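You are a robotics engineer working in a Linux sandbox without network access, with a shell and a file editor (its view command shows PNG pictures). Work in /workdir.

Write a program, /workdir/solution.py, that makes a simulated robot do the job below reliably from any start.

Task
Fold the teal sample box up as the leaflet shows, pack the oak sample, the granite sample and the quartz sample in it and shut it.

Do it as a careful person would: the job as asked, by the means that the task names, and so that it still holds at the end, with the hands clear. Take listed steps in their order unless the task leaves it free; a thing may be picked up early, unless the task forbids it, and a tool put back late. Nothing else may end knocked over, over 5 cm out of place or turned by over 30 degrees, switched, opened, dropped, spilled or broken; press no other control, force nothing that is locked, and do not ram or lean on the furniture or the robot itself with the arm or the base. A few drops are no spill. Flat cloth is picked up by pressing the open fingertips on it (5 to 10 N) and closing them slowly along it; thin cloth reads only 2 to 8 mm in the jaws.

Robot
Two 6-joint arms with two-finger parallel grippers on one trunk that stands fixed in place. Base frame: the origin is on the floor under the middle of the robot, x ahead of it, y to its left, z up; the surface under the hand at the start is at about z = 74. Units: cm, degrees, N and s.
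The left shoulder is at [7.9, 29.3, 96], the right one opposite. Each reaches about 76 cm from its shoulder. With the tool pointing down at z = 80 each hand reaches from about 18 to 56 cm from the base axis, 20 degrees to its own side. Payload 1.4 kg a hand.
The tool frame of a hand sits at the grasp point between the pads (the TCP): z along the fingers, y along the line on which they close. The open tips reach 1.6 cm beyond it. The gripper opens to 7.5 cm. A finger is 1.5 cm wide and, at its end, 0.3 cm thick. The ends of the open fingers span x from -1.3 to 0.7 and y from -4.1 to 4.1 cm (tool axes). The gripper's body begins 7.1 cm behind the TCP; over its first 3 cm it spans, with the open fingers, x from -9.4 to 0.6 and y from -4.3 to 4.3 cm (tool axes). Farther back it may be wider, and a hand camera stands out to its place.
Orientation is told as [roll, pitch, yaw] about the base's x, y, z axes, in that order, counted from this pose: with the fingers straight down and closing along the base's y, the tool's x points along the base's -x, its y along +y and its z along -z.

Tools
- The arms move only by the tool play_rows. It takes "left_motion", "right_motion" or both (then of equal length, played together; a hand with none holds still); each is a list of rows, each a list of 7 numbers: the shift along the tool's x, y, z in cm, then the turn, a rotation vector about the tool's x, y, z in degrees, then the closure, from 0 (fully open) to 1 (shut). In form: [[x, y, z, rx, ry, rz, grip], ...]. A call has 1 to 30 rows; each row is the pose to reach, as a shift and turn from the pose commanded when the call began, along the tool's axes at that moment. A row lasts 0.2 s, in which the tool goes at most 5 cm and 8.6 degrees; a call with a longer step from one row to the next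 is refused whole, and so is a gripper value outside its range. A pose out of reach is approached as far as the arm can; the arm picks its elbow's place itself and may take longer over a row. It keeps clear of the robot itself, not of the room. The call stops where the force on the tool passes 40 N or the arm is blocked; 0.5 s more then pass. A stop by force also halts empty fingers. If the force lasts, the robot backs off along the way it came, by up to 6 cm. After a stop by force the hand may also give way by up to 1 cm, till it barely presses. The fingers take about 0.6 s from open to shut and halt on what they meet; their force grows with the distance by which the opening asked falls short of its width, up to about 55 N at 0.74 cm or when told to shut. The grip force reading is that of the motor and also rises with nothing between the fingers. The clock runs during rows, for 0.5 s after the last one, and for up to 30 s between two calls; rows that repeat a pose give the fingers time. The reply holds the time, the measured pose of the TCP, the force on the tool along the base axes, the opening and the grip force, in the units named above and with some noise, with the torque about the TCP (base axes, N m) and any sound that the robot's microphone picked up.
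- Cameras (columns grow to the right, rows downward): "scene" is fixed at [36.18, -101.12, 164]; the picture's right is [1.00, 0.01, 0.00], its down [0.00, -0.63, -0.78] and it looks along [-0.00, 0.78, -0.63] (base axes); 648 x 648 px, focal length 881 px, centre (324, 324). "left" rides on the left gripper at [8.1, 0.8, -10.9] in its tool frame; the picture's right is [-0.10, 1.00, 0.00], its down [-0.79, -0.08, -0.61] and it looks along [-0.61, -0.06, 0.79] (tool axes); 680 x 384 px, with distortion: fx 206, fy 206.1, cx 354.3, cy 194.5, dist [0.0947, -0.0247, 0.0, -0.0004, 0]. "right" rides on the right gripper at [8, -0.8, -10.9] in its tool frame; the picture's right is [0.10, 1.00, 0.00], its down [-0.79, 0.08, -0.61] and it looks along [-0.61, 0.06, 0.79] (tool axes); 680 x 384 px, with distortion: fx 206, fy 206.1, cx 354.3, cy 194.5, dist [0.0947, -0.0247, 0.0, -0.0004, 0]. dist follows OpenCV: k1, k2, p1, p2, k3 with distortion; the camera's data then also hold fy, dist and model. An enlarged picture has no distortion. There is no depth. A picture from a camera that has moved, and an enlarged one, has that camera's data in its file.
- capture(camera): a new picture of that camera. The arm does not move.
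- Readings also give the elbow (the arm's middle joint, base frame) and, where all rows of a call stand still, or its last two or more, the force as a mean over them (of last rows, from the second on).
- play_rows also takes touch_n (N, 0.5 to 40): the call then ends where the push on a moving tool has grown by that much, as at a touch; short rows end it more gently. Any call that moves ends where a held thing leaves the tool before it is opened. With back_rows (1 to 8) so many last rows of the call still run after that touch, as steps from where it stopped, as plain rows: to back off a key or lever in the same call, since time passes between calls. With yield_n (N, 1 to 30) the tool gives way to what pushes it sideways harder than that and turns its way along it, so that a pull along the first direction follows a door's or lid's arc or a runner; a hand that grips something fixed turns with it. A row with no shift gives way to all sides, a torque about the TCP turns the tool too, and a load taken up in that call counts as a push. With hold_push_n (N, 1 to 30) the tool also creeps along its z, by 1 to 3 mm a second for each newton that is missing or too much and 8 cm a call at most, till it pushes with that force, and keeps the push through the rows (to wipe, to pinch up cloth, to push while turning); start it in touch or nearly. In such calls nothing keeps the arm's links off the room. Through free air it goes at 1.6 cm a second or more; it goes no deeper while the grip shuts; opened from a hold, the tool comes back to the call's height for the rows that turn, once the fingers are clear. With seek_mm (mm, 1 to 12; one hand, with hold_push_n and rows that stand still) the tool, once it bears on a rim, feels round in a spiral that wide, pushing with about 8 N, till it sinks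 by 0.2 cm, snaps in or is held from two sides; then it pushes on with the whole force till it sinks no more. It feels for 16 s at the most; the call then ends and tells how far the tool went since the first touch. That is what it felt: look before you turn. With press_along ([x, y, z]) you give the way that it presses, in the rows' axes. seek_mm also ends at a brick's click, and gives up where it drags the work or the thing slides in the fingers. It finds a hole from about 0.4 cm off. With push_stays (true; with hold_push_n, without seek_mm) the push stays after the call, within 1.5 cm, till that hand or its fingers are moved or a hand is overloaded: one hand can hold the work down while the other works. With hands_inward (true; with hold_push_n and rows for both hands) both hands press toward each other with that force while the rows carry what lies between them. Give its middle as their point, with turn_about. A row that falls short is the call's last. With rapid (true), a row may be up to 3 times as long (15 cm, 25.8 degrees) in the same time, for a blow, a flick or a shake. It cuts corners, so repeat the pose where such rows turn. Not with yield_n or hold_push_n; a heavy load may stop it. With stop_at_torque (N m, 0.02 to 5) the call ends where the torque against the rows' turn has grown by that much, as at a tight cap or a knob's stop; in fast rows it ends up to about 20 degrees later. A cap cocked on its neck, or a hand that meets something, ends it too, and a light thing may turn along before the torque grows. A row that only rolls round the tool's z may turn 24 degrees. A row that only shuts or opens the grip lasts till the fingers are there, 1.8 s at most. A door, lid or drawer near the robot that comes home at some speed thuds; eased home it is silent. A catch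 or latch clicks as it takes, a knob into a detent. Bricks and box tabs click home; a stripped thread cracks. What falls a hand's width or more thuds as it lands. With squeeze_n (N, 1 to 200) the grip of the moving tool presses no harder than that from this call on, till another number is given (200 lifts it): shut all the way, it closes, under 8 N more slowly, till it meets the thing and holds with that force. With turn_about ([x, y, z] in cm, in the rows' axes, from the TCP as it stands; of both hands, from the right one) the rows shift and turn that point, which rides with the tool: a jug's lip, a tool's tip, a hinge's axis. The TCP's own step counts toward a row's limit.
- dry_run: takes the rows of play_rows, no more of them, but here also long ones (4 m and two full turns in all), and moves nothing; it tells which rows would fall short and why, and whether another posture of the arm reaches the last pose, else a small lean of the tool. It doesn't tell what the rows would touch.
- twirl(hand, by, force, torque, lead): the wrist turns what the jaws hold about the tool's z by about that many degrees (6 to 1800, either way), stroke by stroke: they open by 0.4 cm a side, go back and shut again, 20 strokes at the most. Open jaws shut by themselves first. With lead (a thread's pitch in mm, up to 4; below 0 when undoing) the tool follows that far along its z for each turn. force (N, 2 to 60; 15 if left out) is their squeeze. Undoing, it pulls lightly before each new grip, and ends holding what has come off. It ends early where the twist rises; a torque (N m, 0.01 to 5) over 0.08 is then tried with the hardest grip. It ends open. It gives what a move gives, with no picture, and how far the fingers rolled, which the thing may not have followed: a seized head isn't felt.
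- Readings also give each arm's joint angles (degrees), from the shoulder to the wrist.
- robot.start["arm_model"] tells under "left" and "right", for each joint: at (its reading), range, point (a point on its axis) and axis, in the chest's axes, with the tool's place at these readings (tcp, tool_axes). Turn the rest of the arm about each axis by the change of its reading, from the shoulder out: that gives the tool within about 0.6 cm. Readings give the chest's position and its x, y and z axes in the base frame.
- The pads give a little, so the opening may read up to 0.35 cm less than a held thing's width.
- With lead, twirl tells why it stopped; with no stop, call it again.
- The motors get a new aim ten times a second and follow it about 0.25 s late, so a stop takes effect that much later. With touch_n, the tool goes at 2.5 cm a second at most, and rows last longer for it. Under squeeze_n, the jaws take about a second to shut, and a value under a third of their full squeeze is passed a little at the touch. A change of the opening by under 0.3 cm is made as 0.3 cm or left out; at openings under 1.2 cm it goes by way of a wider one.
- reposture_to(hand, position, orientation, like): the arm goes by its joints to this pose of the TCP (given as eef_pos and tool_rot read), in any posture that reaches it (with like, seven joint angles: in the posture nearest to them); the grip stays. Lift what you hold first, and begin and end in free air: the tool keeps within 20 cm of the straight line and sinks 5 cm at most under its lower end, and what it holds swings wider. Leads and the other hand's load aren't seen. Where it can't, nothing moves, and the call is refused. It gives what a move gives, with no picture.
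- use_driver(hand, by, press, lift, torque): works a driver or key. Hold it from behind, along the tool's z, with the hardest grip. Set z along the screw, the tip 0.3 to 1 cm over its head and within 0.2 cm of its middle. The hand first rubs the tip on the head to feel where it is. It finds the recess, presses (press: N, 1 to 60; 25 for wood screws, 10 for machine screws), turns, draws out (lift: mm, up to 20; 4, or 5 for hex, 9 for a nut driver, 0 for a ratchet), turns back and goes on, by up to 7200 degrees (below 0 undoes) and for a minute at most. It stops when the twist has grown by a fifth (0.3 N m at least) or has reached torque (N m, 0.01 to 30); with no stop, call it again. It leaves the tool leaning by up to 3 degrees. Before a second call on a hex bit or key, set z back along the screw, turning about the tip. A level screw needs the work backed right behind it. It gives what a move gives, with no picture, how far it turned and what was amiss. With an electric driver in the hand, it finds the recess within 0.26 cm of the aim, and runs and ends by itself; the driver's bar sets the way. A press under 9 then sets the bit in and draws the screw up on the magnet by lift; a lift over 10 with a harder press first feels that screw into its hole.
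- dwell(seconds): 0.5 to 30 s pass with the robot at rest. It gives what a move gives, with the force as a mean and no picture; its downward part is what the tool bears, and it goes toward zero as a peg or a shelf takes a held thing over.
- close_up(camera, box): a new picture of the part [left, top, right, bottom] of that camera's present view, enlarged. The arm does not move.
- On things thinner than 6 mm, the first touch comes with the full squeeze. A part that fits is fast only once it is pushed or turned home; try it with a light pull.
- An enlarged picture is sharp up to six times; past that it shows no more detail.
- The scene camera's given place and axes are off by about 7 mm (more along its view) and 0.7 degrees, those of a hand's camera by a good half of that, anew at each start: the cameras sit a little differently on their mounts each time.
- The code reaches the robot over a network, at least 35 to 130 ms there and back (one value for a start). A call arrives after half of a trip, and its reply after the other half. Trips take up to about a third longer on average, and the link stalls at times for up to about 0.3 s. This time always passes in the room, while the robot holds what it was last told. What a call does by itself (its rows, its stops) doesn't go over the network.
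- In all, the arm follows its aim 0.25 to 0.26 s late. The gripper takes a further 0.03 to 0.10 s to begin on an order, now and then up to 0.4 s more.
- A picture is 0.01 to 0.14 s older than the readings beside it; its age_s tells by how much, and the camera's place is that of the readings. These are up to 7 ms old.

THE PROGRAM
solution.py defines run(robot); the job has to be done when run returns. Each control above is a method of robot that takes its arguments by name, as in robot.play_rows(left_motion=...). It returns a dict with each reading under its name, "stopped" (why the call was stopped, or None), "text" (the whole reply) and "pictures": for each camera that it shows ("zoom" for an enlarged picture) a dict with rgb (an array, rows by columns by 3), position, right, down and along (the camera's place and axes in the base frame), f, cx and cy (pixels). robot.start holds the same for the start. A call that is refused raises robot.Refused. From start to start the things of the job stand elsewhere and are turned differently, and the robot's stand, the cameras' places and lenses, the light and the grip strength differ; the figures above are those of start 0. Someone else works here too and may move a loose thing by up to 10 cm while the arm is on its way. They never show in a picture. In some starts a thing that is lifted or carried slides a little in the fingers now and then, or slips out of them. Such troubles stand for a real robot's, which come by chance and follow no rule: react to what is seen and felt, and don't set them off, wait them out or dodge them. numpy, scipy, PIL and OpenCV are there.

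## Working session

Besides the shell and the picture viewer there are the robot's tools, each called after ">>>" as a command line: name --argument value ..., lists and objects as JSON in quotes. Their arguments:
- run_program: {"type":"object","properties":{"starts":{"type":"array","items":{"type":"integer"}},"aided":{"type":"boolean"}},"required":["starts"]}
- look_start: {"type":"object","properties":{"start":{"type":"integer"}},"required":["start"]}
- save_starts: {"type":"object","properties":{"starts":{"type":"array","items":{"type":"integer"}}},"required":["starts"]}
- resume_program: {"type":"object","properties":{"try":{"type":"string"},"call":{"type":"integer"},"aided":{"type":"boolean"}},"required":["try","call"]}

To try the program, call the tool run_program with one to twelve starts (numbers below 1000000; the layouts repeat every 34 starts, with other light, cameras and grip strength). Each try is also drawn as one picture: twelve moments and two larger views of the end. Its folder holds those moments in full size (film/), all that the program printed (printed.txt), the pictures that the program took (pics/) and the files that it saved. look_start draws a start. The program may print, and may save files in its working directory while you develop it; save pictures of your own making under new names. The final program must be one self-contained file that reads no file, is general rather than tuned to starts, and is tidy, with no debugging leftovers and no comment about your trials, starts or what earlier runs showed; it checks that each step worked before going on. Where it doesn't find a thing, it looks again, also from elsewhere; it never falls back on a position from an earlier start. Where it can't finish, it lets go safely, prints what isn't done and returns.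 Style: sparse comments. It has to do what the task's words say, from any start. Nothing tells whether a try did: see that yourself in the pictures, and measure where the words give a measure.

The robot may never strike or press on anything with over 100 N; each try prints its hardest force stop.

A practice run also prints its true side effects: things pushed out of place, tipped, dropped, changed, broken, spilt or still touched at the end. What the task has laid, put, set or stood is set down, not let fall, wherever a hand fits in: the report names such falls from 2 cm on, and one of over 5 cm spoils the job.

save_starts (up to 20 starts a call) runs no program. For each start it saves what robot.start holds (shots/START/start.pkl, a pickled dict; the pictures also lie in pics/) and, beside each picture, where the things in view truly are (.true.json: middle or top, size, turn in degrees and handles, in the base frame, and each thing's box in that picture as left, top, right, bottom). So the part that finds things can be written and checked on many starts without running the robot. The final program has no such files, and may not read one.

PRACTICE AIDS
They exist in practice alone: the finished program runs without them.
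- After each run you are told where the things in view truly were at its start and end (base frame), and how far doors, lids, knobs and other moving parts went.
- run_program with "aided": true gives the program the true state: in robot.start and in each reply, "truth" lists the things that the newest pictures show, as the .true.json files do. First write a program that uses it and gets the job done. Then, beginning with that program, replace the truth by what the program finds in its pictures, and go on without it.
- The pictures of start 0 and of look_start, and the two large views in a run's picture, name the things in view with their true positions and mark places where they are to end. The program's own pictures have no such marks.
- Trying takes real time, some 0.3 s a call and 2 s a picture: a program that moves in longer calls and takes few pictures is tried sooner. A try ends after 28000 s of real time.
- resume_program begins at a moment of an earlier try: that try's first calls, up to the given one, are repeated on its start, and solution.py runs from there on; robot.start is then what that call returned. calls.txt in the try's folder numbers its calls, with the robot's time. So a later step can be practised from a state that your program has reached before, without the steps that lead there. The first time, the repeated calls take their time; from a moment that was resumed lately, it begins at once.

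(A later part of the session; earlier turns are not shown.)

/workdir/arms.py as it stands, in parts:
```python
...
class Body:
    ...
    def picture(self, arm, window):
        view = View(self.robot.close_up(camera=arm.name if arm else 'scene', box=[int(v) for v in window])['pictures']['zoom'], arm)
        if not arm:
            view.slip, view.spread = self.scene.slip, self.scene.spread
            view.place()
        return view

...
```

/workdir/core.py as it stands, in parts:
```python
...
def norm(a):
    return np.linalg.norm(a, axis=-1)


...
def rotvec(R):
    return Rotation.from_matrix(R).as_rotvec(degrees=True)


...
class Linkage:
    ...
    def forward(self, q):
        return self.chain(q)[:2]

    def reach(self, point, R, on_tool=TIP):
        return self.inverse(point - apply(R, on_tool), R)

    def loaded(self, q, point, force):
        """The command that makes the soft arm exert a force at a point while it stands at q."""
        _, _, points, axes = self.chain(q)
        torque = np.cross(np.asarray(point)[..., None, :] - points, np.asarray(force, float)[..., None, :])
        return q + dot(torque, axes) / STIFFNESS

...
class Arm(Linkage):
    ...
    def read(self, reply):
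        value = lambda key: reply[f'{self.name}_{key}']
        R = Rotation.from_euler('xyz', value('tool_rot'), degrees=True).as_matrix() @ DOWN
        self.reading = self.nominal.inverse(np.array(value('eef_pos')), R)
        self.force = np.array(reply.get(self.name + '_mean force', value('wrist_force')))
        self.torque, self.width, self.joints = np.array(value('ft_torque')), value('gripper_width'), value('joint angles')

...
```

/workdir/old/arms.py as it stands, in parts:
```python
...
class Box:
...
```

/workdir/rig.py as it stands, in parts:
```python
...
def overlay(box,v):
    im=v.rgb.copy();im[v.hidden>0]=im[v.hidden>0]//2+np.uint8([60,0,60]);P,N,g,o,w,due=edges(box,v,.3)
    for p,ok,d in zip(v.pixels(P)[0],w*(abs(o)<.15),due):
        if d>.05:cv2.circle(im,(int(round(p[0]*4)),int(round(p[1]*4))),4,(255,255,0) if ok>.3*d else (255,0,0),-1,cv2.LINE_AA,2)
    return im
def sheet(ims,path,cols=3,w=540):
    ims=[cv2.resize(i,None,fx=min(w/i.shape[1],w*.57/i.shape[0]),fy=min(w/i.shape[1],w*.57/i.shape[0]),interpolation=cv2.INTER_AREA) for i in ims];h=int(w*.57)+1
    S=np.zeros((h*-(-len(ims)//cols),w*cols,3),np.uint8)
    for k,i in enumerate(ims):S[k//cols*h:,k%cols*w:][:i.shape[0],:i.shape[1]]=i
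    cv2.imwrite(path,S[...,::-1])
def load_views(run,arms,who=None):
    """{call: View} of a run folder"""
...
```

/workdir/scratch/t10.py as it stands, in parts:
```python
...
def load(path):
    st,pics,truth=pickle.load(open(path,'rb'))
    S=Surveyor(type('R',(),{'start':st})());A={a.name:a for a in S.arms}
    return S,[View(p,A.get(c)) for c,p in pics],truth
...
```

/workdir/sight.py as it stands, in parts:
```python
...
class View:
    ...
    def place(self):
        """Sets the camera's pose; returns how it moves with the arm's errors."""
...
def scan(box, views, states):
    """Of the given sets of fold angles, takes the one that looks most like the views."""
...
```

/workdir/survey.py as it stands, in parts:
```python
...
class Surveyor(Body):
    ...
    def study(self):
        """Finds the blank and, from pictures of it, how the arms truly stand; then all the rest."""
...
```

```bash
cd /workdir; cut -c1-200 runs/063_start13/log.txt | head -70
```

```text
47 study 0.68 [ 39.1 -11.7  24.5] [ 0.2  0.2 -0.  -3.4  0.6 -0.8 -1.3  0.3  0.1 -0.   0.4  0.9  0.  -0.6  0.1] [-0.2  0.2  0.2  2.5 -0.2  0.3  1.3  0.1 -0.1  0.2  0.3 -0.1 -0.1 -0.1  0.4]
47 samples {'oak': ((1.2398795513937495), ([39.8, 43.7, 88.2])), 'granite': ((1.4283924071542193), ([ 33. , -35.1, 110. ])), 'quartz': ((1.1561782841535015), ([ 70.4, -31.9,   0.9]))} leaflet [ 64.5 -
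47 CHECKPOINT study
47 raising the sides [('crease', 'left side'), ('crease', 'right side')] [2.  2.6]
47 > crease right side
54 confirm 0.71 [-0.1  0.4  0.4]
55     press r tip [49.4 -7.6 73.5] rpy [ -3.  -1. -65.] F [-5.2 -3.3 23.7] w 7.42 [-0.2 -0.7 -0.6] [-0.3 -0.6 -1. ] cop 3.4
56     clamp r tip [49.5 -7.5 73.5] rpy [ -3.  -1. -65.] F [ 0.9  0.  24.9] w 6.66
57   !! ['stopped in row 6 (right hand): the arm was blocked (hand on something outside); the commanded pose is now the measured one'] stopped in row 6 (right hand): the arm was blocked (hand on somet
57     rolled r tip [48.9 -7.7 75.5] rpy [ 36.  -1. -66.] F [0.3 0.3 0.4] w 3.65
68   seen 0.74 [ 38.8 -11.7  24.4] rs 19(0.9) TRUE [ 38.7 -12.   24. ] rs 19
68 raising the sides [('crease', 'left side'), ('sweep', 'right side', 160, 4)] [2.4 2.1]
68 > crease left side
73 confirm 0.71 [-0.   0.1  0.2]
74     press r tip [ 27.8 -19.7  73.9] rpy [ -1.   3. -66.] F [-1.6 -1.3 25.5] w 7.44 [-1.5 -1.1 -0.6] [-1.5 -1.1 -0.4] cop -3.6
75     clamp r tip [ 28.5 -19.4  73.8] rpy [  0.   3. -66.] F [-0.9 -0.3 24. ] w 5.41
75 trouble: the finger slid over the edge
84   seen 0.74 [ 39.7 -11.2  25.7] rs 19(0.9) TRUE [ 39.7 -11.4  26. ] rs 19
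84 raising the sides [('crease', 'left side'), ('sweep', 'right side', 160, 4)] [2.5 2.3]
84 > crease left side
88 confirm 0.73 [0.  0.1 0.2]
89     press r tip [ 29.1 -19.9  73.8] rpy [ -2.  -1. -64.] F [-2.2 -1.5 26.7] w 7.46 [-1.6 -1.  -0.6] [-1.6 -1.1 -0.4] cop -3.5
90     clamp r tip [ 29.8 -19.6  73.8] rpy [  0.  -1. -64.] F [-0.9 -0.9 24.6] w 5.31
90 trouble: the finger slid over the edge
99   seen 0.75 [ 40.8 -10.2  27.4] rs 19(0.9) TRUE [ 40.8 -10.5  27. ] rs 19
99 raising the sides [('crease', 'left side'), ('sweep', 'right side', 160, 4)] [2.1 2.1]
99 > sweep right side
102 confirm 0.74 [-0.1  0.2  0.3]
103     hold r tip [ 34.9 -14.2  74. ] rpy [  5.  10. -59.] F [-0.5 -2.  16.2] w 0.00
106     down l tip [55.2 -2.7 74.5] rpy [-21.  12.  58.] F [-1.4  0.4  0.5] w 0.00 [55.1 -2.8 74.2]
107   !! ['stopped in row 30 (left hand): the arm was blocked (hand on something outside); the commanded pose is now the measured one'] stopped in row 30 (left hand): the arm was blocked (hand on some
107 trouble: a move was cut short
120   seen 0.80 [ 35.2 -11.   29.7] rs 87(0.9) rfe -37(1.0) rbe -36(0.8) TRUE [ 35.1 -11.3  30. ] rs 87 rfe -37 rbe -37
120 raising the sides [('crease', 'left side'), ('sweep', 'right side', 160, 4)] [2.2 2.2]
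120 > sweep right side
123 confirm 0.84 [-0.1  0.2  0.2]
124     hold r tip [ 31.9 -13.1  74. ] rpy [ 11.  -1. -60.] F [-1.7 -2.1 18.7] w 0.00
127     down l tip [45.4 -5.  78.1] rpy [-12. -21. -58.] F [ 0.2 -0.3  0.4] w 0.00 [45.3 -5.2 78.2]
128     swept l tip [40.3 -6.2 74.7] rpy [-11. -17. -58.] F [ 5.6  1.7 27.2] w 0.00 [40.4 -8.  76. ] [ 3.5  2.  28.8]
139   seen 0.78 [ 35.1 -11.   29.6] rs 96(1.0) rfe -45(0.9) rbe -44(0.9) TRUE [ 35.1 -11.3  30. ] rs 95 rfe -44 rbe -44
139 raising the sides [('crease', 'left side')] [2.2]
139 > crease left side
139 route gap -2.0
140   !! ['left hand out of reach, approached as far as the arm can: row 17 (row 17: the arm would meet the other arm; short by 1.7 cm and 2.0 degrees)'] None [-2.1, 3.0, -0.1] [-0.7, -0.2, -0.1]
140 trouble: the way was blocked
151   seen 0.78 [ 35.1 -11.   29.6] rs 96(1.0) rfe -45(1.0) rbe -45(0.8) TRUE [ 35.1 -11.3  30. ] rs 95 rfe -44 rbe -44
151 raising the sides [('crease', 'left side')] [2.2]
151 > crease left side
151 route gap -1.9
152   !! ['left hand out of reach, approached as far as the arm can: row 17 (row 17: the arm would meet the other arm; short by 2.4 cm and 2.0 degrees)'] None [-0.5, 0.7, 0.4] [-0.5, -0.5, -0.4]
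152 trouble: the way was blocked
163   seen 0.79 [ 35.1 -11.   29.6] rs 96(1.0) rfe -45(0.9) rbe -45(0.9) TRUE [ 35.1 -11.3  30. ] rs 95 rfe -44 rbe -44
163 raising the sides [('crease', 'left side')] [2.2]
163 > crease left side
163 route gap -1.8
164   !! ['left hand out of reach, approached as far as the arm can: row 17 (row 17: the arm would meet the other arm; short by 2.5 cm and 3.0 degrees)'] None [0.2, -1.9, -0.3] [0.1, -0.6, 0.4]
164 trouble: the way was blocked
175   seen 0.79 [ 35.1 -11.   29.6] rs 96(1.0) rfe -45(1.0) rbe -45(0.9) TRUE [ 35.1 -11.3  30. ] rs 95 rfe -44 rbe -44
175 raising the sides [('crease', 'left side')] [2.2]
175 > crease left side
175 route gap -1.8
176   !! ['left hand out of reach, approached as far as the arm can: row 17 (row 17: the arm would meet the other arm; short by 2.1 cm and 2.0 degrees)'] None [-2.0, 3.7, -1.2] [-0.7, -0.2, 0.0]
176 trouble: the way was blocked
187   seen 0.79 [ 35.1 -11.   29.6] rs 96(1.0) rfe -45(1.0) rbe -45(0.9) TRUE [ 35.1 -11.3  30. ] rs 95 rfe -44 rbe -44
187 raising the sides [('crease', 'left side')] [2.2]
187 > crease left side
187 route gap -1.8
188   !! ['left hand out of reach, approached as far as the arm can: row 17 (row 17: the arm would meet the other arm; short by 2.1 cm and 2.0 degrees)'] None [-1.3, 1.5, -1.2] [-0.1, 0.2, -0.7]
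188 trouble: the way was blocked
199   seen 0.80 [ 35.1 -11.   29.6] rs 96(1.0) rfe -45(1.0) rbe -44(0.9) wt 3(0.8) TRUE [ 35.1 -11.3  30. ] rs 95 rfe -44 rbe -44
```

```bash
cd /workdir; cat > scratch/t12.py <<'E'
import sys;sys.path.insert(0,'/workdir')
from dev import *
for tag,side,tip,rpy,F in [('ok72',-1,(32.7,-8.2,74.2),(40,-3,84),(0,0,-27)),('ok100',-1,(54.5,-13.6,74),(-3,-2,-93),(0,0,-27)),('BL102',-1,(54.5,-13.7,75.6),(36,0,-94),(0,0,-27)),('BL57',-1,(48.9,-7.7,75.5),(36,-1,-66),(0,0,-27)),
  ('ok151',-1,(49,-12.5,76),(-1,8,-100),(-4,.3,-28.8)),('BL107',1,(45,-6,76),(-21,12,58),(-3.5,-2,-28.8)),('ok128',1,(40.4,-8,76),(-12,-21,-58),(-3.5,-2,-28.8)),('ok121',1,(37.4,-5.7,76),(16,-19,-102),(4,0,-28.8))]:
    L=Linkage([6,30*side,96]);R=Rotation.from_euler('xyz',rpy,degrees=True).as_matrix()@DOWN;q=L.reach(np.array(tip),R);c=L.loaded(q,np.array(tip),F)
    (p,R),(p2,R2)=L.forward(q),L.forward(c)
    print(tag,'q',q,'dq',c-q,'dp',p2-p,'%.1f'%norm(p2-p),'rot %.0f'%norm(rotvec(R.T@R2)))
E
python scratch/t12.py; grep -h -B3 "was blocked" runs/0{27,43,44,49}*/printed.txt | cut -c1-220
```

```text
ok72 q [ 32.   69.5  45.4  97.3 -25.3 -60.5] dq [  0.    6.2   1.4 -23.8   5.7  -4.4] dp [ 5.5  1.3 -9.4] 11.0 rot 19
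ok100 q [ 14.3  69.3  33.6  80.6   1.  107.4] dq [ 0.   9.5  4.7 -0.4  6.   0.4] dp [-6.1 -3.4 -9.6] 11.9 rot 15
BL102 q [ 18.7  41.2  99.1   5.8  13.1 108.7] dq [ 0.   9.5  6.1 24.3 -0.1 -4. ] dp [-18.1  -6.  -11.7] 22.4 rot 41
BL57 q [ 22.1  38.5 105.5  -0.   -0.3  87.9] dq [ 0.   8.9  5.7 23.   5.6 -4. ] dp [-15.8  -8.2 -10.7] 20.8 rot 38
ok151 q [ 14.2  47.7  73.3  56.6  -7.7 114.3] dq [ 0.6  9.6  6.1 10.1  9.2 -0.9] dp [-11.5  -5.2  -8.5] 15.2 rot 27
BL107 q [-34.5  50.   74.8  33.3  10.3 -96.8] dq [-1.5 10.7  6.7 18.1 -7.7  3.1] dp [-13.3  10.6 -11.6] 20.6 rot 36
ok128 q [-43.1  57.   54.2  51.4  16.9  14.5] dq [-1.4 10.3  5.8  7.4 -2.7  0.4] dp [-8.2  7.4 -9.7] 14.8 rot 24
ok121 q [-51.   41.3  85.6  28.8   4.   47.4] dq [ 1.   9.   5.1  9.5 -0.2 -0.9] dp [-6.7  9.3 -8.4] 14.2 rot 24
26 l [34.38 29.27 70.08] [  3. -21. -76.] err [10.3  -0.94  5.81] [ -3.9 -22.2  -2.5] F [0.8, -0.8, 19.6] w 3.41 
grip 0.0
   pic 27 ([43.8, 5.1, 74.2], 17.0, 0) {'lid flap': 17.3}
  !! 28 ['stops so far: 1', 'stopped in row 4 (left hand): the arm was blocked (hand on something outside); the commanded pose is now the measured one']
28 l [47.5  28.74 77.82] [ 34. -27. -92.] err [0. 0. 0.] [0. 0. 0.] F [1.99, -0.13, 20.47] w 7.5 stopped in row 4 (left hand): the arm was blocked (hand on something outside); the commanded pose is now the measured one
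--
151  r tip [37.7 -6.9 74.2] rpy [ -3. -25.   4.] F [2.  1.1 0.8] w 1.4 0.8
152 edge [44.9 -4.8 78.5] l tip [44.4 -7.  78.5] rpy [14. 34. 85.] F [-0.2  1.3 23.3] w 0.0 37.8
  pic 153  [37.5  1.5  2. ] tilt 0 {'front wall': 89.7, 'wall top': 69.8, 'inner wall': 107.5}
  !! 154 ['stopped in row 5 (left hand): the arm was blocked (hand on something outside); the commanded pose is now the measured one']
154 edge [44.8 -5.3 79.2] l tip [44.3 -7.5 79.3] rpy [15. 37. 85.] F [-0.9  1.3 28.1] w 0.0 38.2
  pic 155  [37.5  1.4  2. ] tilt 0 {'right side': 89.4, 'wall top': 63.8, 'inner wall': 110.1}
  !! 156 ['stopped in row 19 (left hand): the arm was blocked (hand on something outside); the commanded pose is now the measured one']
--
128  l tip [47.3  4.9 76.5] rpy [ 7. -0. 78.] F [ 1.4 -0.7 -0.5] w 0.0 37.7
128  r tip [32.3  3.9 78.5] rpy [ -5.  -1. 101.] F [-1.2 -1.5  0.1] w 0.0 38.0
  pic 129  [37.5  3.9  2. ] tilt 0 {'left side': 85.2, 'right side': 93.9}
  !! 130 ['left hand out of reach, approached as far as the arm can: row 5 (row 5: the arm would meet the other arm; short by 0.8 cm and 0.0 degrees)', 'right hand out of reach, approached as far as the arm can: row 5 (r
--
crease right lid wing left flip 1 phi 0.0 margin 2.7
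286 cop -3.7 r -3.8 l tip [50.1 10.4 74. ] rpy [  -4.   -0. -112.] F [-0.3  0.2 27.1] w 7.47 0.2
287 clamp l tip [49.8 10.5 74. ] rpy [  -4.   -0. -112.] F [-1.2  0.3 27.7] w 6.2 16.2
  !! 288 ['stopped in row 5 (left hand): the arm was blocked (hand on something outside); the commanded pose is now the measured one'] stopped in row 5 (left hand): the arm was blocked (hand on something outside); the co
```

```bash
cd /workdir; python - <<'E'
s=open('arms.py').read()
s=s.replace("""            view.slip, view.spread = self.scene.slip, self.scene.spread
""","""            view.given, view.spread = (self.scene.at, self.scene.R), self.scene.spread
""")
open('arms.py','w').write(s)
E
cat > scratch/t11.py <<'E'
import sys;sys.path.insert(0,'/workdir')
from dev import *
np.set_printoptions(precision=2)
run='runs/063_start25'
n,start,state,truth=pickle.load(open(run+'/study.pkl','rb'))
arms=state['arms'];box=state['box'];sc=state['scene']
calls=[int(l.split()[0]) for l in open(run+'/calls.txt') if 'close_up' in l]
who={158:'left',159:'left',160:'right',161:'right'}
V=load_views(run,arms,[(c,who.get(c),7.5) for c in calls])
vs=[V[c] for c in range(158,163)];vs[-1].given=(sc.at,sc.R);vs[-1].spread=sc.spread;vs[-1].place()
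b=Box([43.1,-6,175.5],{'right side':90,'left side':90,'left front ear':-28,'right front ear':-44,'left back ear':-24,'right back ear':-44})
print(fit(b,vs,FINE,{n:6 for n in HINGES}),b.pose,b.angle)
sheet([overlay(b,v) for v in vs],'scratch/m.png')
E
python scratch/t11.py
```

```text
{'floor': np.float64(0.29371289552673036), 'left side': np.float64(0.9810898607115224), 'right side': np.float64(0.9901216613405996), 'left front ear': np.float64(0.8519603325212038), 'right front ear': np.float64(0.9138619900227648), 'left back ear': np.float64(0.7364932425495873), 'right back ear': np.float64(0.9531031865410345), 'front wall': np.float64(0.9395350359950494), 'wall top': np.float64(0.9477264447577453), 'inner wall': np.float64(0.9968529010684001), 'back wall': np.float64(0.9723519399012187), 'lid': np.float64(0.8270426860418342), 'left wing': np.float64(0.9726691873852535), 'right wing': np.float64(0.9625393814671961), 'flap': np.float64(0.9780203753875389), 'all': np.float64(0.8912428791382073)} [ 43.22  -6.13 175.43] {'left side': np.float64(90.0133194846787), 'right side': np.float64(91.05231480801193), 'left front ear': np.float64(-27.423779188935736), 'right front ear': np.float64(-44.468512235914524), 'left back ear': np.float64(-25.472976543271585), 'right back ear': np.float64(-43.34634195816911), 'front wall': np.float64(-0.8357459145188378), 'wall top': np.float64(1.4346819908976705), 'inner wall': np.float64(0.6636105262682224), 'back wall': np.float64(0.13835245750546196), 'lid': np.float64(-0.07575630052677237), 'left wing': np.float64(-0.48812171501727064), 'right wing': np.float64(-0.44950688683577444), 'flap': np.float64(1.6037567410660307)}
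```

View /workdir/scratch/m.png

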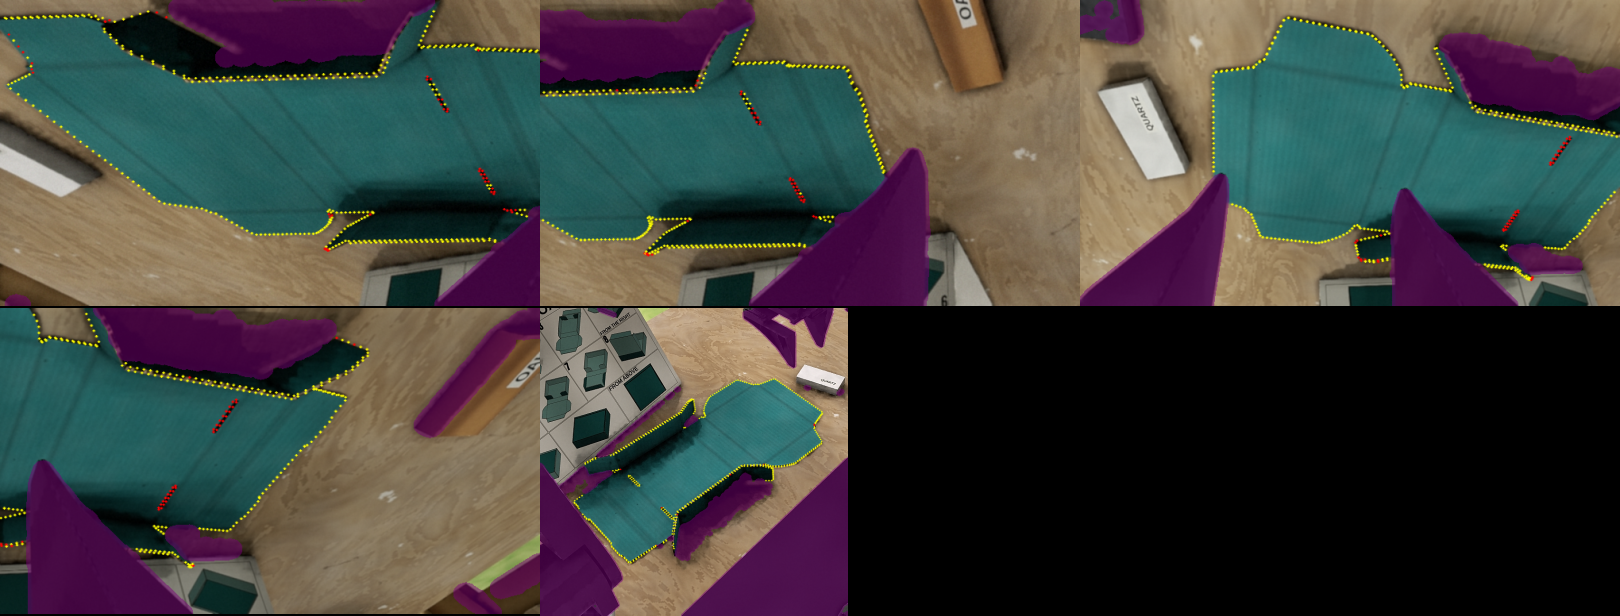

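```bash
cd /workdir; for r in 043 045 046 047; do echo == $r; cut -c1-190 runs/${r}_start2/printed.txt | grep -v "^ *$" | tail -32; done | tail -90; ls runs/047_start2
```

```text
156 edge [44.7 -5.2 79.3] l tip [44.2 -7.4 79.3] rpy [15. 37. 86.] F [-1.6 -0.5  2.5] w 0.0 37.7
  pic 157  [37.5  1.4  2. ] tilt 0 {'right side': 90.1, 'wall top': 73.6, 'inner wall': 105.2}
CHECKPOINT d5 call 157
  pic 159  [37.5  1.4  2. ] tilt 0 {'wall top': 72.8, 'inner wall': 106.0}
  pic 163  [37.8  1.9  3. ] tilt 0 {}
== 045
ear left front ear
 pair right [27.2 -7.5 75.9] [  0.   0. -60.] margin 2.6 holder [35.1  2.2 74.3] [-24. -35. -52.] 2.0
94 hold l tip [34.5  3.4 74. ] rpy [-23. -32. -52.] F [-1.2  3.2 19.4] w 0.0 38.1
95 want [27.2 -7.5 75.9] r tip [27.8 -7.3 76.9] rpy [  2.   1. -60.] F [-0.5 -0.5  0.8] w 0.0 42.6
98  r tip [27.2 -7.4 76.3] rpy [  0.   0. -60.] F [-3.4 -2.4 13.7] w 0.0 42.4
99 want [32.9 -2.3 75.9] [ 5.1 -2.1 -0. ] r tip [29.4 -2.7 77. ] rpy [ -6.   3. -58.] F [-0.9 -0.7  0.8] w 0.0 42.3
  pic 100  [40.1  2.5  3. ] tilt 0 {'left side': 94.3, 'left front ear': 4.8}
  pic 102  [40.1  2.5  3. ] tilt 0 {'left side': 94.9}
  !! 103 ['stopped in row 4 (left hand): the force on the tool passed its limit at 40 N (the readings are from after the stop); the commanded pose is now the measured one']
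  pic 104  [40.4  2.6  4. ] tilt 0 {'left side': 113.1, 'left front ear': -0.5, 'inner wall': 0.6}
  pic 109  [41.   2.1  6. ] tilt 0 {'left side': 90.3}
ear right front ear
 pair right [55.2 -5.8 75.9] [  6.   8. -80.] margin 2.3 holder [41.   2.1 74.3] [  13.    7. -119.] 2.2
111 hold l tip [39.7  0.5 75.3] rpy [  11.   -2. -120.] F [ 0.2 -0.4  0.2] w 0.0 38.2
112 want [55.2 -5.8 75.9] r tip [56.  -6.1 77.5] rpy [  9.   6. -79.] F [-0.   0.3  0.3] w 0.0 42.6
113  r tip [55.2 -5.8 75.7] rpy [  7.   8. -80.] F [-0.5 -0.6  0.7] w 0.0 42.1
114 want [48.8 -1.5 75.9] [-4.7 -2.8 -0.2] r tip [53.2  0.3 79.3] rpy [ 18.  10. -79.] F [-0.9 -0.3  0.5] w 0.0 42.8
  pic 115  [36.6  2.9 -5. ] tilt 0 {'right side': 86.0, 'right front ear': -28.4}
  pic 117  [36.2  2.7 -6. ] tilt 0 {'right side': 89.8}
118 want [48.8 -1.5 75.9] [-4.7 -2.8 -0.2] r tip [53.3  0.3 79.3] rpy [ 18.  10. -79.] F [-0.6 -0.5  0.3] w 0.0 42.2
  pic 119  [36.2  2.7 -6. ] tilt 0 {}
  pic 121  [36.1  2.6 -6. ] tilt 0 {}
122 want [48.8 -1.5 75.9] [-4.7 -2.8 -0.2] r tip [53.   0.2 79.3] rpy [ 17.  10. -79.] F [-1.9 -1.1  0.4] w 0.0 42.4
  pic 123  [36.1  2.6 -6. ] tilt 0 {}
  pic 125  [36.   2.6 -6. ] tilt 0 {'right side': 91.0}
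  pic 130  [36.   2.6 -6. ] tilt 0 {}
CHECKPOINT e3 call 130
== 046
ear right front ear
 pair right [56.5 -8.  75.9] [ -6. -21.  16.] margin 2.0 holder [45.4 11.5 74.3] [-0.  0. 30.] 1.9
  !! 110 ['hardest press of base, trunk or arm so far: 32 N'] None [0.6, 1.4, 3.2] [0.6, -0.1, -0.4]
  !! 111 ['hardest press of base, trunk or arm so far: 32 N'] None [1.2, 0.7, 23.3] [1.4, 0.6, 0.5]
111 hold l tip [44.3 11.2 74. ] rpy [ 3.  1. 28.] F [ 0.3  0.7 23.9] w 0.0 37.8
  !! 112 ['hardest press of base, trunk or arm so far: 32 N'] None [-0.3, 0.2, 24.0] [-4.7, -4.3, 14.7]
112 want [56.5 -8.  75.9] r tip [ 56.3 -11.2  74. ] rpy [-10. -16.  16.] F [-4.4 -4.4 16.1] w 0.0 42.5
  !! 113 ['hardest press of base, trunk or arm so far: 32 N'] None [0.4, 0.7, 22.0] [0.0, -5.0, 10.8]
  !! 114 ['hardest press of base, trunk or arm so far: 32 N'] None [0.7, 0.4, 24.3] [2.3, -7.5, 10.5]
  !! 115 ['hardest press of base, trunk or arm so far: 32 N'] None [1.0, 1.0, 24.3] [4.1, -6.4, 7.5]
115  r tip [56.5 -8.4 73.9] rpy [ -7. -21.  16.] F [ 5.  -6.2  6.9] w 0.0 42.3
  !! 116 ['hardest press of base, trunk or arm so far: 32 N'] None [0.0, 1.3, 24.3] [-2.8, -10.5, 10.6]
116 want [49.6 -3.5 75.9] [-4.7 -2.9 -0.1] r tip [53.6 -7.9 73.5] rpy [ 23. -11. -80.] F [ -4.3 -10.8  11.1] w 0.0 41.9
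  pic 117  [41.8  0.   7. ] tilt 0 {'right side': 84.8, 'right front ear': -52.7}
  !! 118 ['hardest press of base, trunk or arm so far: 32 N'] None [0.8, 0.4, 23.2] [1.3, 1.7, 6.9]
  pic 119  [41.8  0.   7. ] tilt 0 {'right front ear': -51.5}
  !! 120 ['hardest press of base, trunk or arm so far: 32 N'] None [-0.2, 0.6, 24.6] [-4.6, -10.8, 10.6]
120 want [49.6 -3.5 75.9] [-4.7 -2.9 -0.1] r tip [53.  -7.6 73.5] rpy [ 22. -10. -79.] F [ -5.6 -11.6  11.8] w 0.0 42.4
  pic 121  [41.8  0.   7. ] tilt 0 {'right front ear': -52.6}
  !! 122 ['hardest press of base, trunk or arm so far: 32 N'] None [0.6, 1.7, 23.0] [0.4, 1.7, 6.8]
  pic 123  [41.7  0.1  7. ] tilt 0 {'right front ear': -57.7}
  !! 124 ['hardest press of base, trunk or arm so far: 32 N'] None [0.4, 1.1, 23.3] [-6.3, -11.3, 12.4]
124 want [49.6 -3.5 75.9] [-4.7 -2.9 -0.1] r tip [52.8 -7.5 73.5] rpy [ 22. -11. -79.] F [ -6.6 -11.2  13.1] w 0.0 42.0
  pic 125  [41.7  0.1  7. ] tilt 0 {}
  !! 126 ['hardest press of base, trunk or arm so far: 32 N'] None [0.2, 1.0, 22.9] [2.5, 2.7, 7.0]
  pic 127  [41.7  0.1  7. ] tilt 0 {}
  !! 128 ['hardest press of base, trunk or arm so far: 32 N'] None [0.6, 1.0, 22.0] [2.1, 0.8, 1.8]
  !! 129 ['hardest press of base, trunk or arm so far: 32 N'] None [2.3, -0.2, 2.7] [2.7, 0.1, 0.9]
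  !! 130 ['hardest press of base, trunk or arm so far: 32 N'] None [1.2, 0.2, 2.3] [1.4, 0.5, -0.8]
  !! 131 ['hardest press of base, trunk or arm so far: 32 N'] None [-0.3, 0.3, -0.2] [1.0, -0.1, 0.2]
  pic 132  [41.3  0.1  5. ] tilt 0 {'right front ear': -42.5}
CHECKPOINT e3 call 132
== 047
167 park l tip [33.1 29.9 92.5] rpy [ 0. -0.  0.] F [-0.8  0.4 -0.5] w 0.0 38.2
169 park r tip [ 32.9 -30.   92.3] rpy [-0.  0. -1.] F [-0.1 -0.2  0.4] w 6.76 0.0
  pic 170  [37.8  1.9  3. ] tilt 0 {'wall top': 72.3}
CHECKPOINT f0 call 170
173 v -8.4 [38.2 -6.5 79.4] r tip [37.9 -6.5 79.3] rpy [ 1. -0. 93.] F [ 0.4 -0.3  8.2] w 4.46 0.1
179 v -7.9 [38.2 -6.  79.4] r tip [38.1 -5.9 79.4] rpy [ 1. -0. 93.] F [0.3 0.3 9. ] w 4.46 0.1
183 v -7.4 [38.2 -5.5 79.4] r tip [37.9 -5.5 79.2] rpy [ 1. -0. 93.] F [ 0.7 -0.1  6.9] w 4.46 0.1
187 v -6.9 [38.2 -5.  79.4] r tip [37.4 -5.1 78.1] rpy [ 2.  0. 93.] F [-0.2  0.   0.3] w 4.46 0.2
191 v -6.4 [38.1 -4.5 79.4] r tip [37.5 -4.6 78. ] rpy [ 2. -0. 93.] F [ 0.2 -0.2  0.5] w 4.46 0.1
  pic 193  [37.8  1.7  3. ] tilt 0 {}
198 F 10 r tip [38.  -6.  79.3] rpy [ 1. -0. 93.] F [-0.3 -0.1  9.6] w 4.46 0.0
  pic 199  [37.8  1.7  3. ] tilt 0 {'wall top': 73.4, 'inner wall': 105.4}
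  !! 200 ['heard: click, click', 'heard=click, click'] None [-0.2, 0.2, 0.3] [0.5, -0.1, 19.0]
200 F 20 r tip [37.9 -6.1 79.2] rpy [ 1. -0. 93.] F [ 0.7  0.3 19.3] w 4.46 0.1
  pic 201  [37.8  1.7  3. ] tilt 0 {'wall top': 80.5, 'inner wall': 98.6}
202 F 30 r tip [37.7 -6.1 78.9] rpy [ 1. -0. 93.] F [ 1.2 -0.1 28. ] w 4.43 0.0
  pic 203  [37.8  1.7  3. ] tilt 0 {'left front ear': 90.4, 'front wall': 90.5, 'wall top': 90.2, 'inner wall': 89.8}
204 F 38 r tip [37.4 -6.2 78.4] rpy [ 2. -0. 93.] F [ 2.3  0.3 34.2] w 4.43 0.1
  pic 205  [37.8  1.7  3. ] tilt 0 {'wall top': 93.9, 'inner wall': 86.4}
  !! 206 ['stopped in row 4 (right hand): the force on the tool passed its limit at 42 N (the readings are from after the stop); the commanded pose is now the measured one'] stopped in row 4
206 F 44 r tip [37.5 -6.8 79.2] rpy [ 2.  1. 93.] F [-0.1 -0.4  0. ] w 4.46 0.0
  pic 207  [37.7  1.5  3. ] tilt 0 {'left front ear': 89.6, 'front wall': 89.4, 'wall top': 92.6}
  pic 209  [37.7  1.5  3. ] tilt 0 {}
calls.txt
film
film.png
pics
printed.txt
solution.py
```

```bash
cd /workdir; cut -c1-200 runs/054_start2/printed.txt | tail -32; cut -c1-200 runs/053_start2/printed.txt | grep -A12 "^lift"
```

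```text
shut
left 2.1567504142164244 [-8.4 18.2 58.6] [37.4 -3.1 79.2] 2.206901322526488 [ 26.6  -6.1 -25.1] [ 36.4 -12.4  84. ]
414 want [37.5 -2.  83.3] l tip [37.1 -2.3 83.8] rpy [-9. 19. 58.] F [-0.6  0.3  1.8] w 0.0 38.4
  pic 415  [37.5 -2.7 -8. ] tilt 0 {'back wall': 90.9, 'lid': 56.6}
418 want [36.8 -8.6 83.2] r tip [36.4 -9.  82.9] rpy [ 26.  -6. -24.] F [-0.2 -2.4 -1.1] w 0.0 42.2
  pic 419  [37.5 -2.7 -8. ] tilt 0 {'lid flap': 109.0}
420 want [37.5 -2.7 81.9] l tip [37.1 -2.6 82.2] rpy [-8. 19. 58.] F [0.1 0.4 3. ] w 0.0 38.2
420 want [36.8 -9.3 80.8] r tip [36.8 -8.8 81.4] rpy [ 27.  -6. -25.] F [-0.7 -1.5  0.7] w 0.0 42.3
  pic 421  [37.5 -2.7 -8. ] tilt 0 {'left back ear': 94.8, 'right back ear': 95.6, 'back wall': 85.6, 'lid': 71.8, 'lid flap': 114.0}
422 want [37.4 -2.9 80.8] l tip [37.1 -2.9 81.1] rpy [-8. 19. 58.] F [-0.8  0.7  5.2] w 0.0 38.0
422 want [36.7 -9.5 80.2] r tip [36.7 -9.2 80.5] rpy [ 27.  -6. -25.] F [-0.2 -2.  -1.2] w 0.0 42.2
  pic 423  [37.5 -2.7 -8. ] tilt 0 {'left back ear': 89.6, 'lid': 78.6, 'lid flap': 113.4}
  pic 426  [37.5 -2.7 -8. ] tilt 0 {'lid': 80.4, 'lid flap': 91.7}
427 want [37.4 -3.1 79.2] l tip [37.  -1.8 78.4] rpy [-6. 16. 60.] F [-0.7  0.1 13.1] w 0.0 38.4
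  pic 428  [37.5 -2.7 -8. ] tilt 0 {'right back ear': 89.5, 'back wall': 87.6, 'lid': 94.8, 'right lid wing': 100.1, 'lid flap': 84.9}
CHECKPOINT h2 call 428
  pic 430  [37.5 -2.7 -8. ] tilt 0 {}
  pic 433  [37.5 -2.7 -8. ] tilt 0 {}
lift left 2.0602423635815708 2.0979861380299747 [ -0. -30. -96.]
398 hold r tip [36.8 -5.5 75.9] rpy [ 10.   6. -29.] F [-0.4 -1.2 15.3] w 0.0 42.3
402 grip l tip [30.8 22.1 75.9] rpy [ -0. -30. -96.] F [0.1 0.6 2.1] w 0.25 26.3
403 want [30.1 14.1 87.4] l tip [30.6 14.5 87.6] rpy [  1.  30. -97.] F [1.  2.2 0. ] w 0.25 26.0
  pic 404  [37.5 -2.3 -6. ] tilt 0 {'back wall': 34.6, 'lid': 24.1, 'left lid wing': 90.0}
  pic 411  [37.5 -2.3 -6. ] tilt 0 {'back wall': 7.6, 'lid': 6.1, 'left lid wing': 88.8}
CHECKPOINT h1 call 411
shut
left 2.1567504142164244 [-8.4 18.2 58.6] [37.4 -3.1 79.2] 3.470550808937063 [25. -0. -6.] [36.8 -8.7 80.1]
413 horn r tip [36.8 -8.7 80.1] rpy [25. -0. -6.] F [0.1 0.1 0.5] w 0.0 42.5
416 want [37.6 -1.2 84.6] l tip [37.2 -1.3 85.3] rpy [-9. 19. 58.] F [-0.8  1.5  2.5] w 0.0 38.9
416  r tip [36.7 -8.7 80. ] rpy [25. -0. -6.] F [ 0.1 -0.6  0.2] w 0.0 42.6
  pic 417  [37.5 -2.6 -8. ] tilt 0 {'back wall': 90.9, 'lid': 46.5}
```

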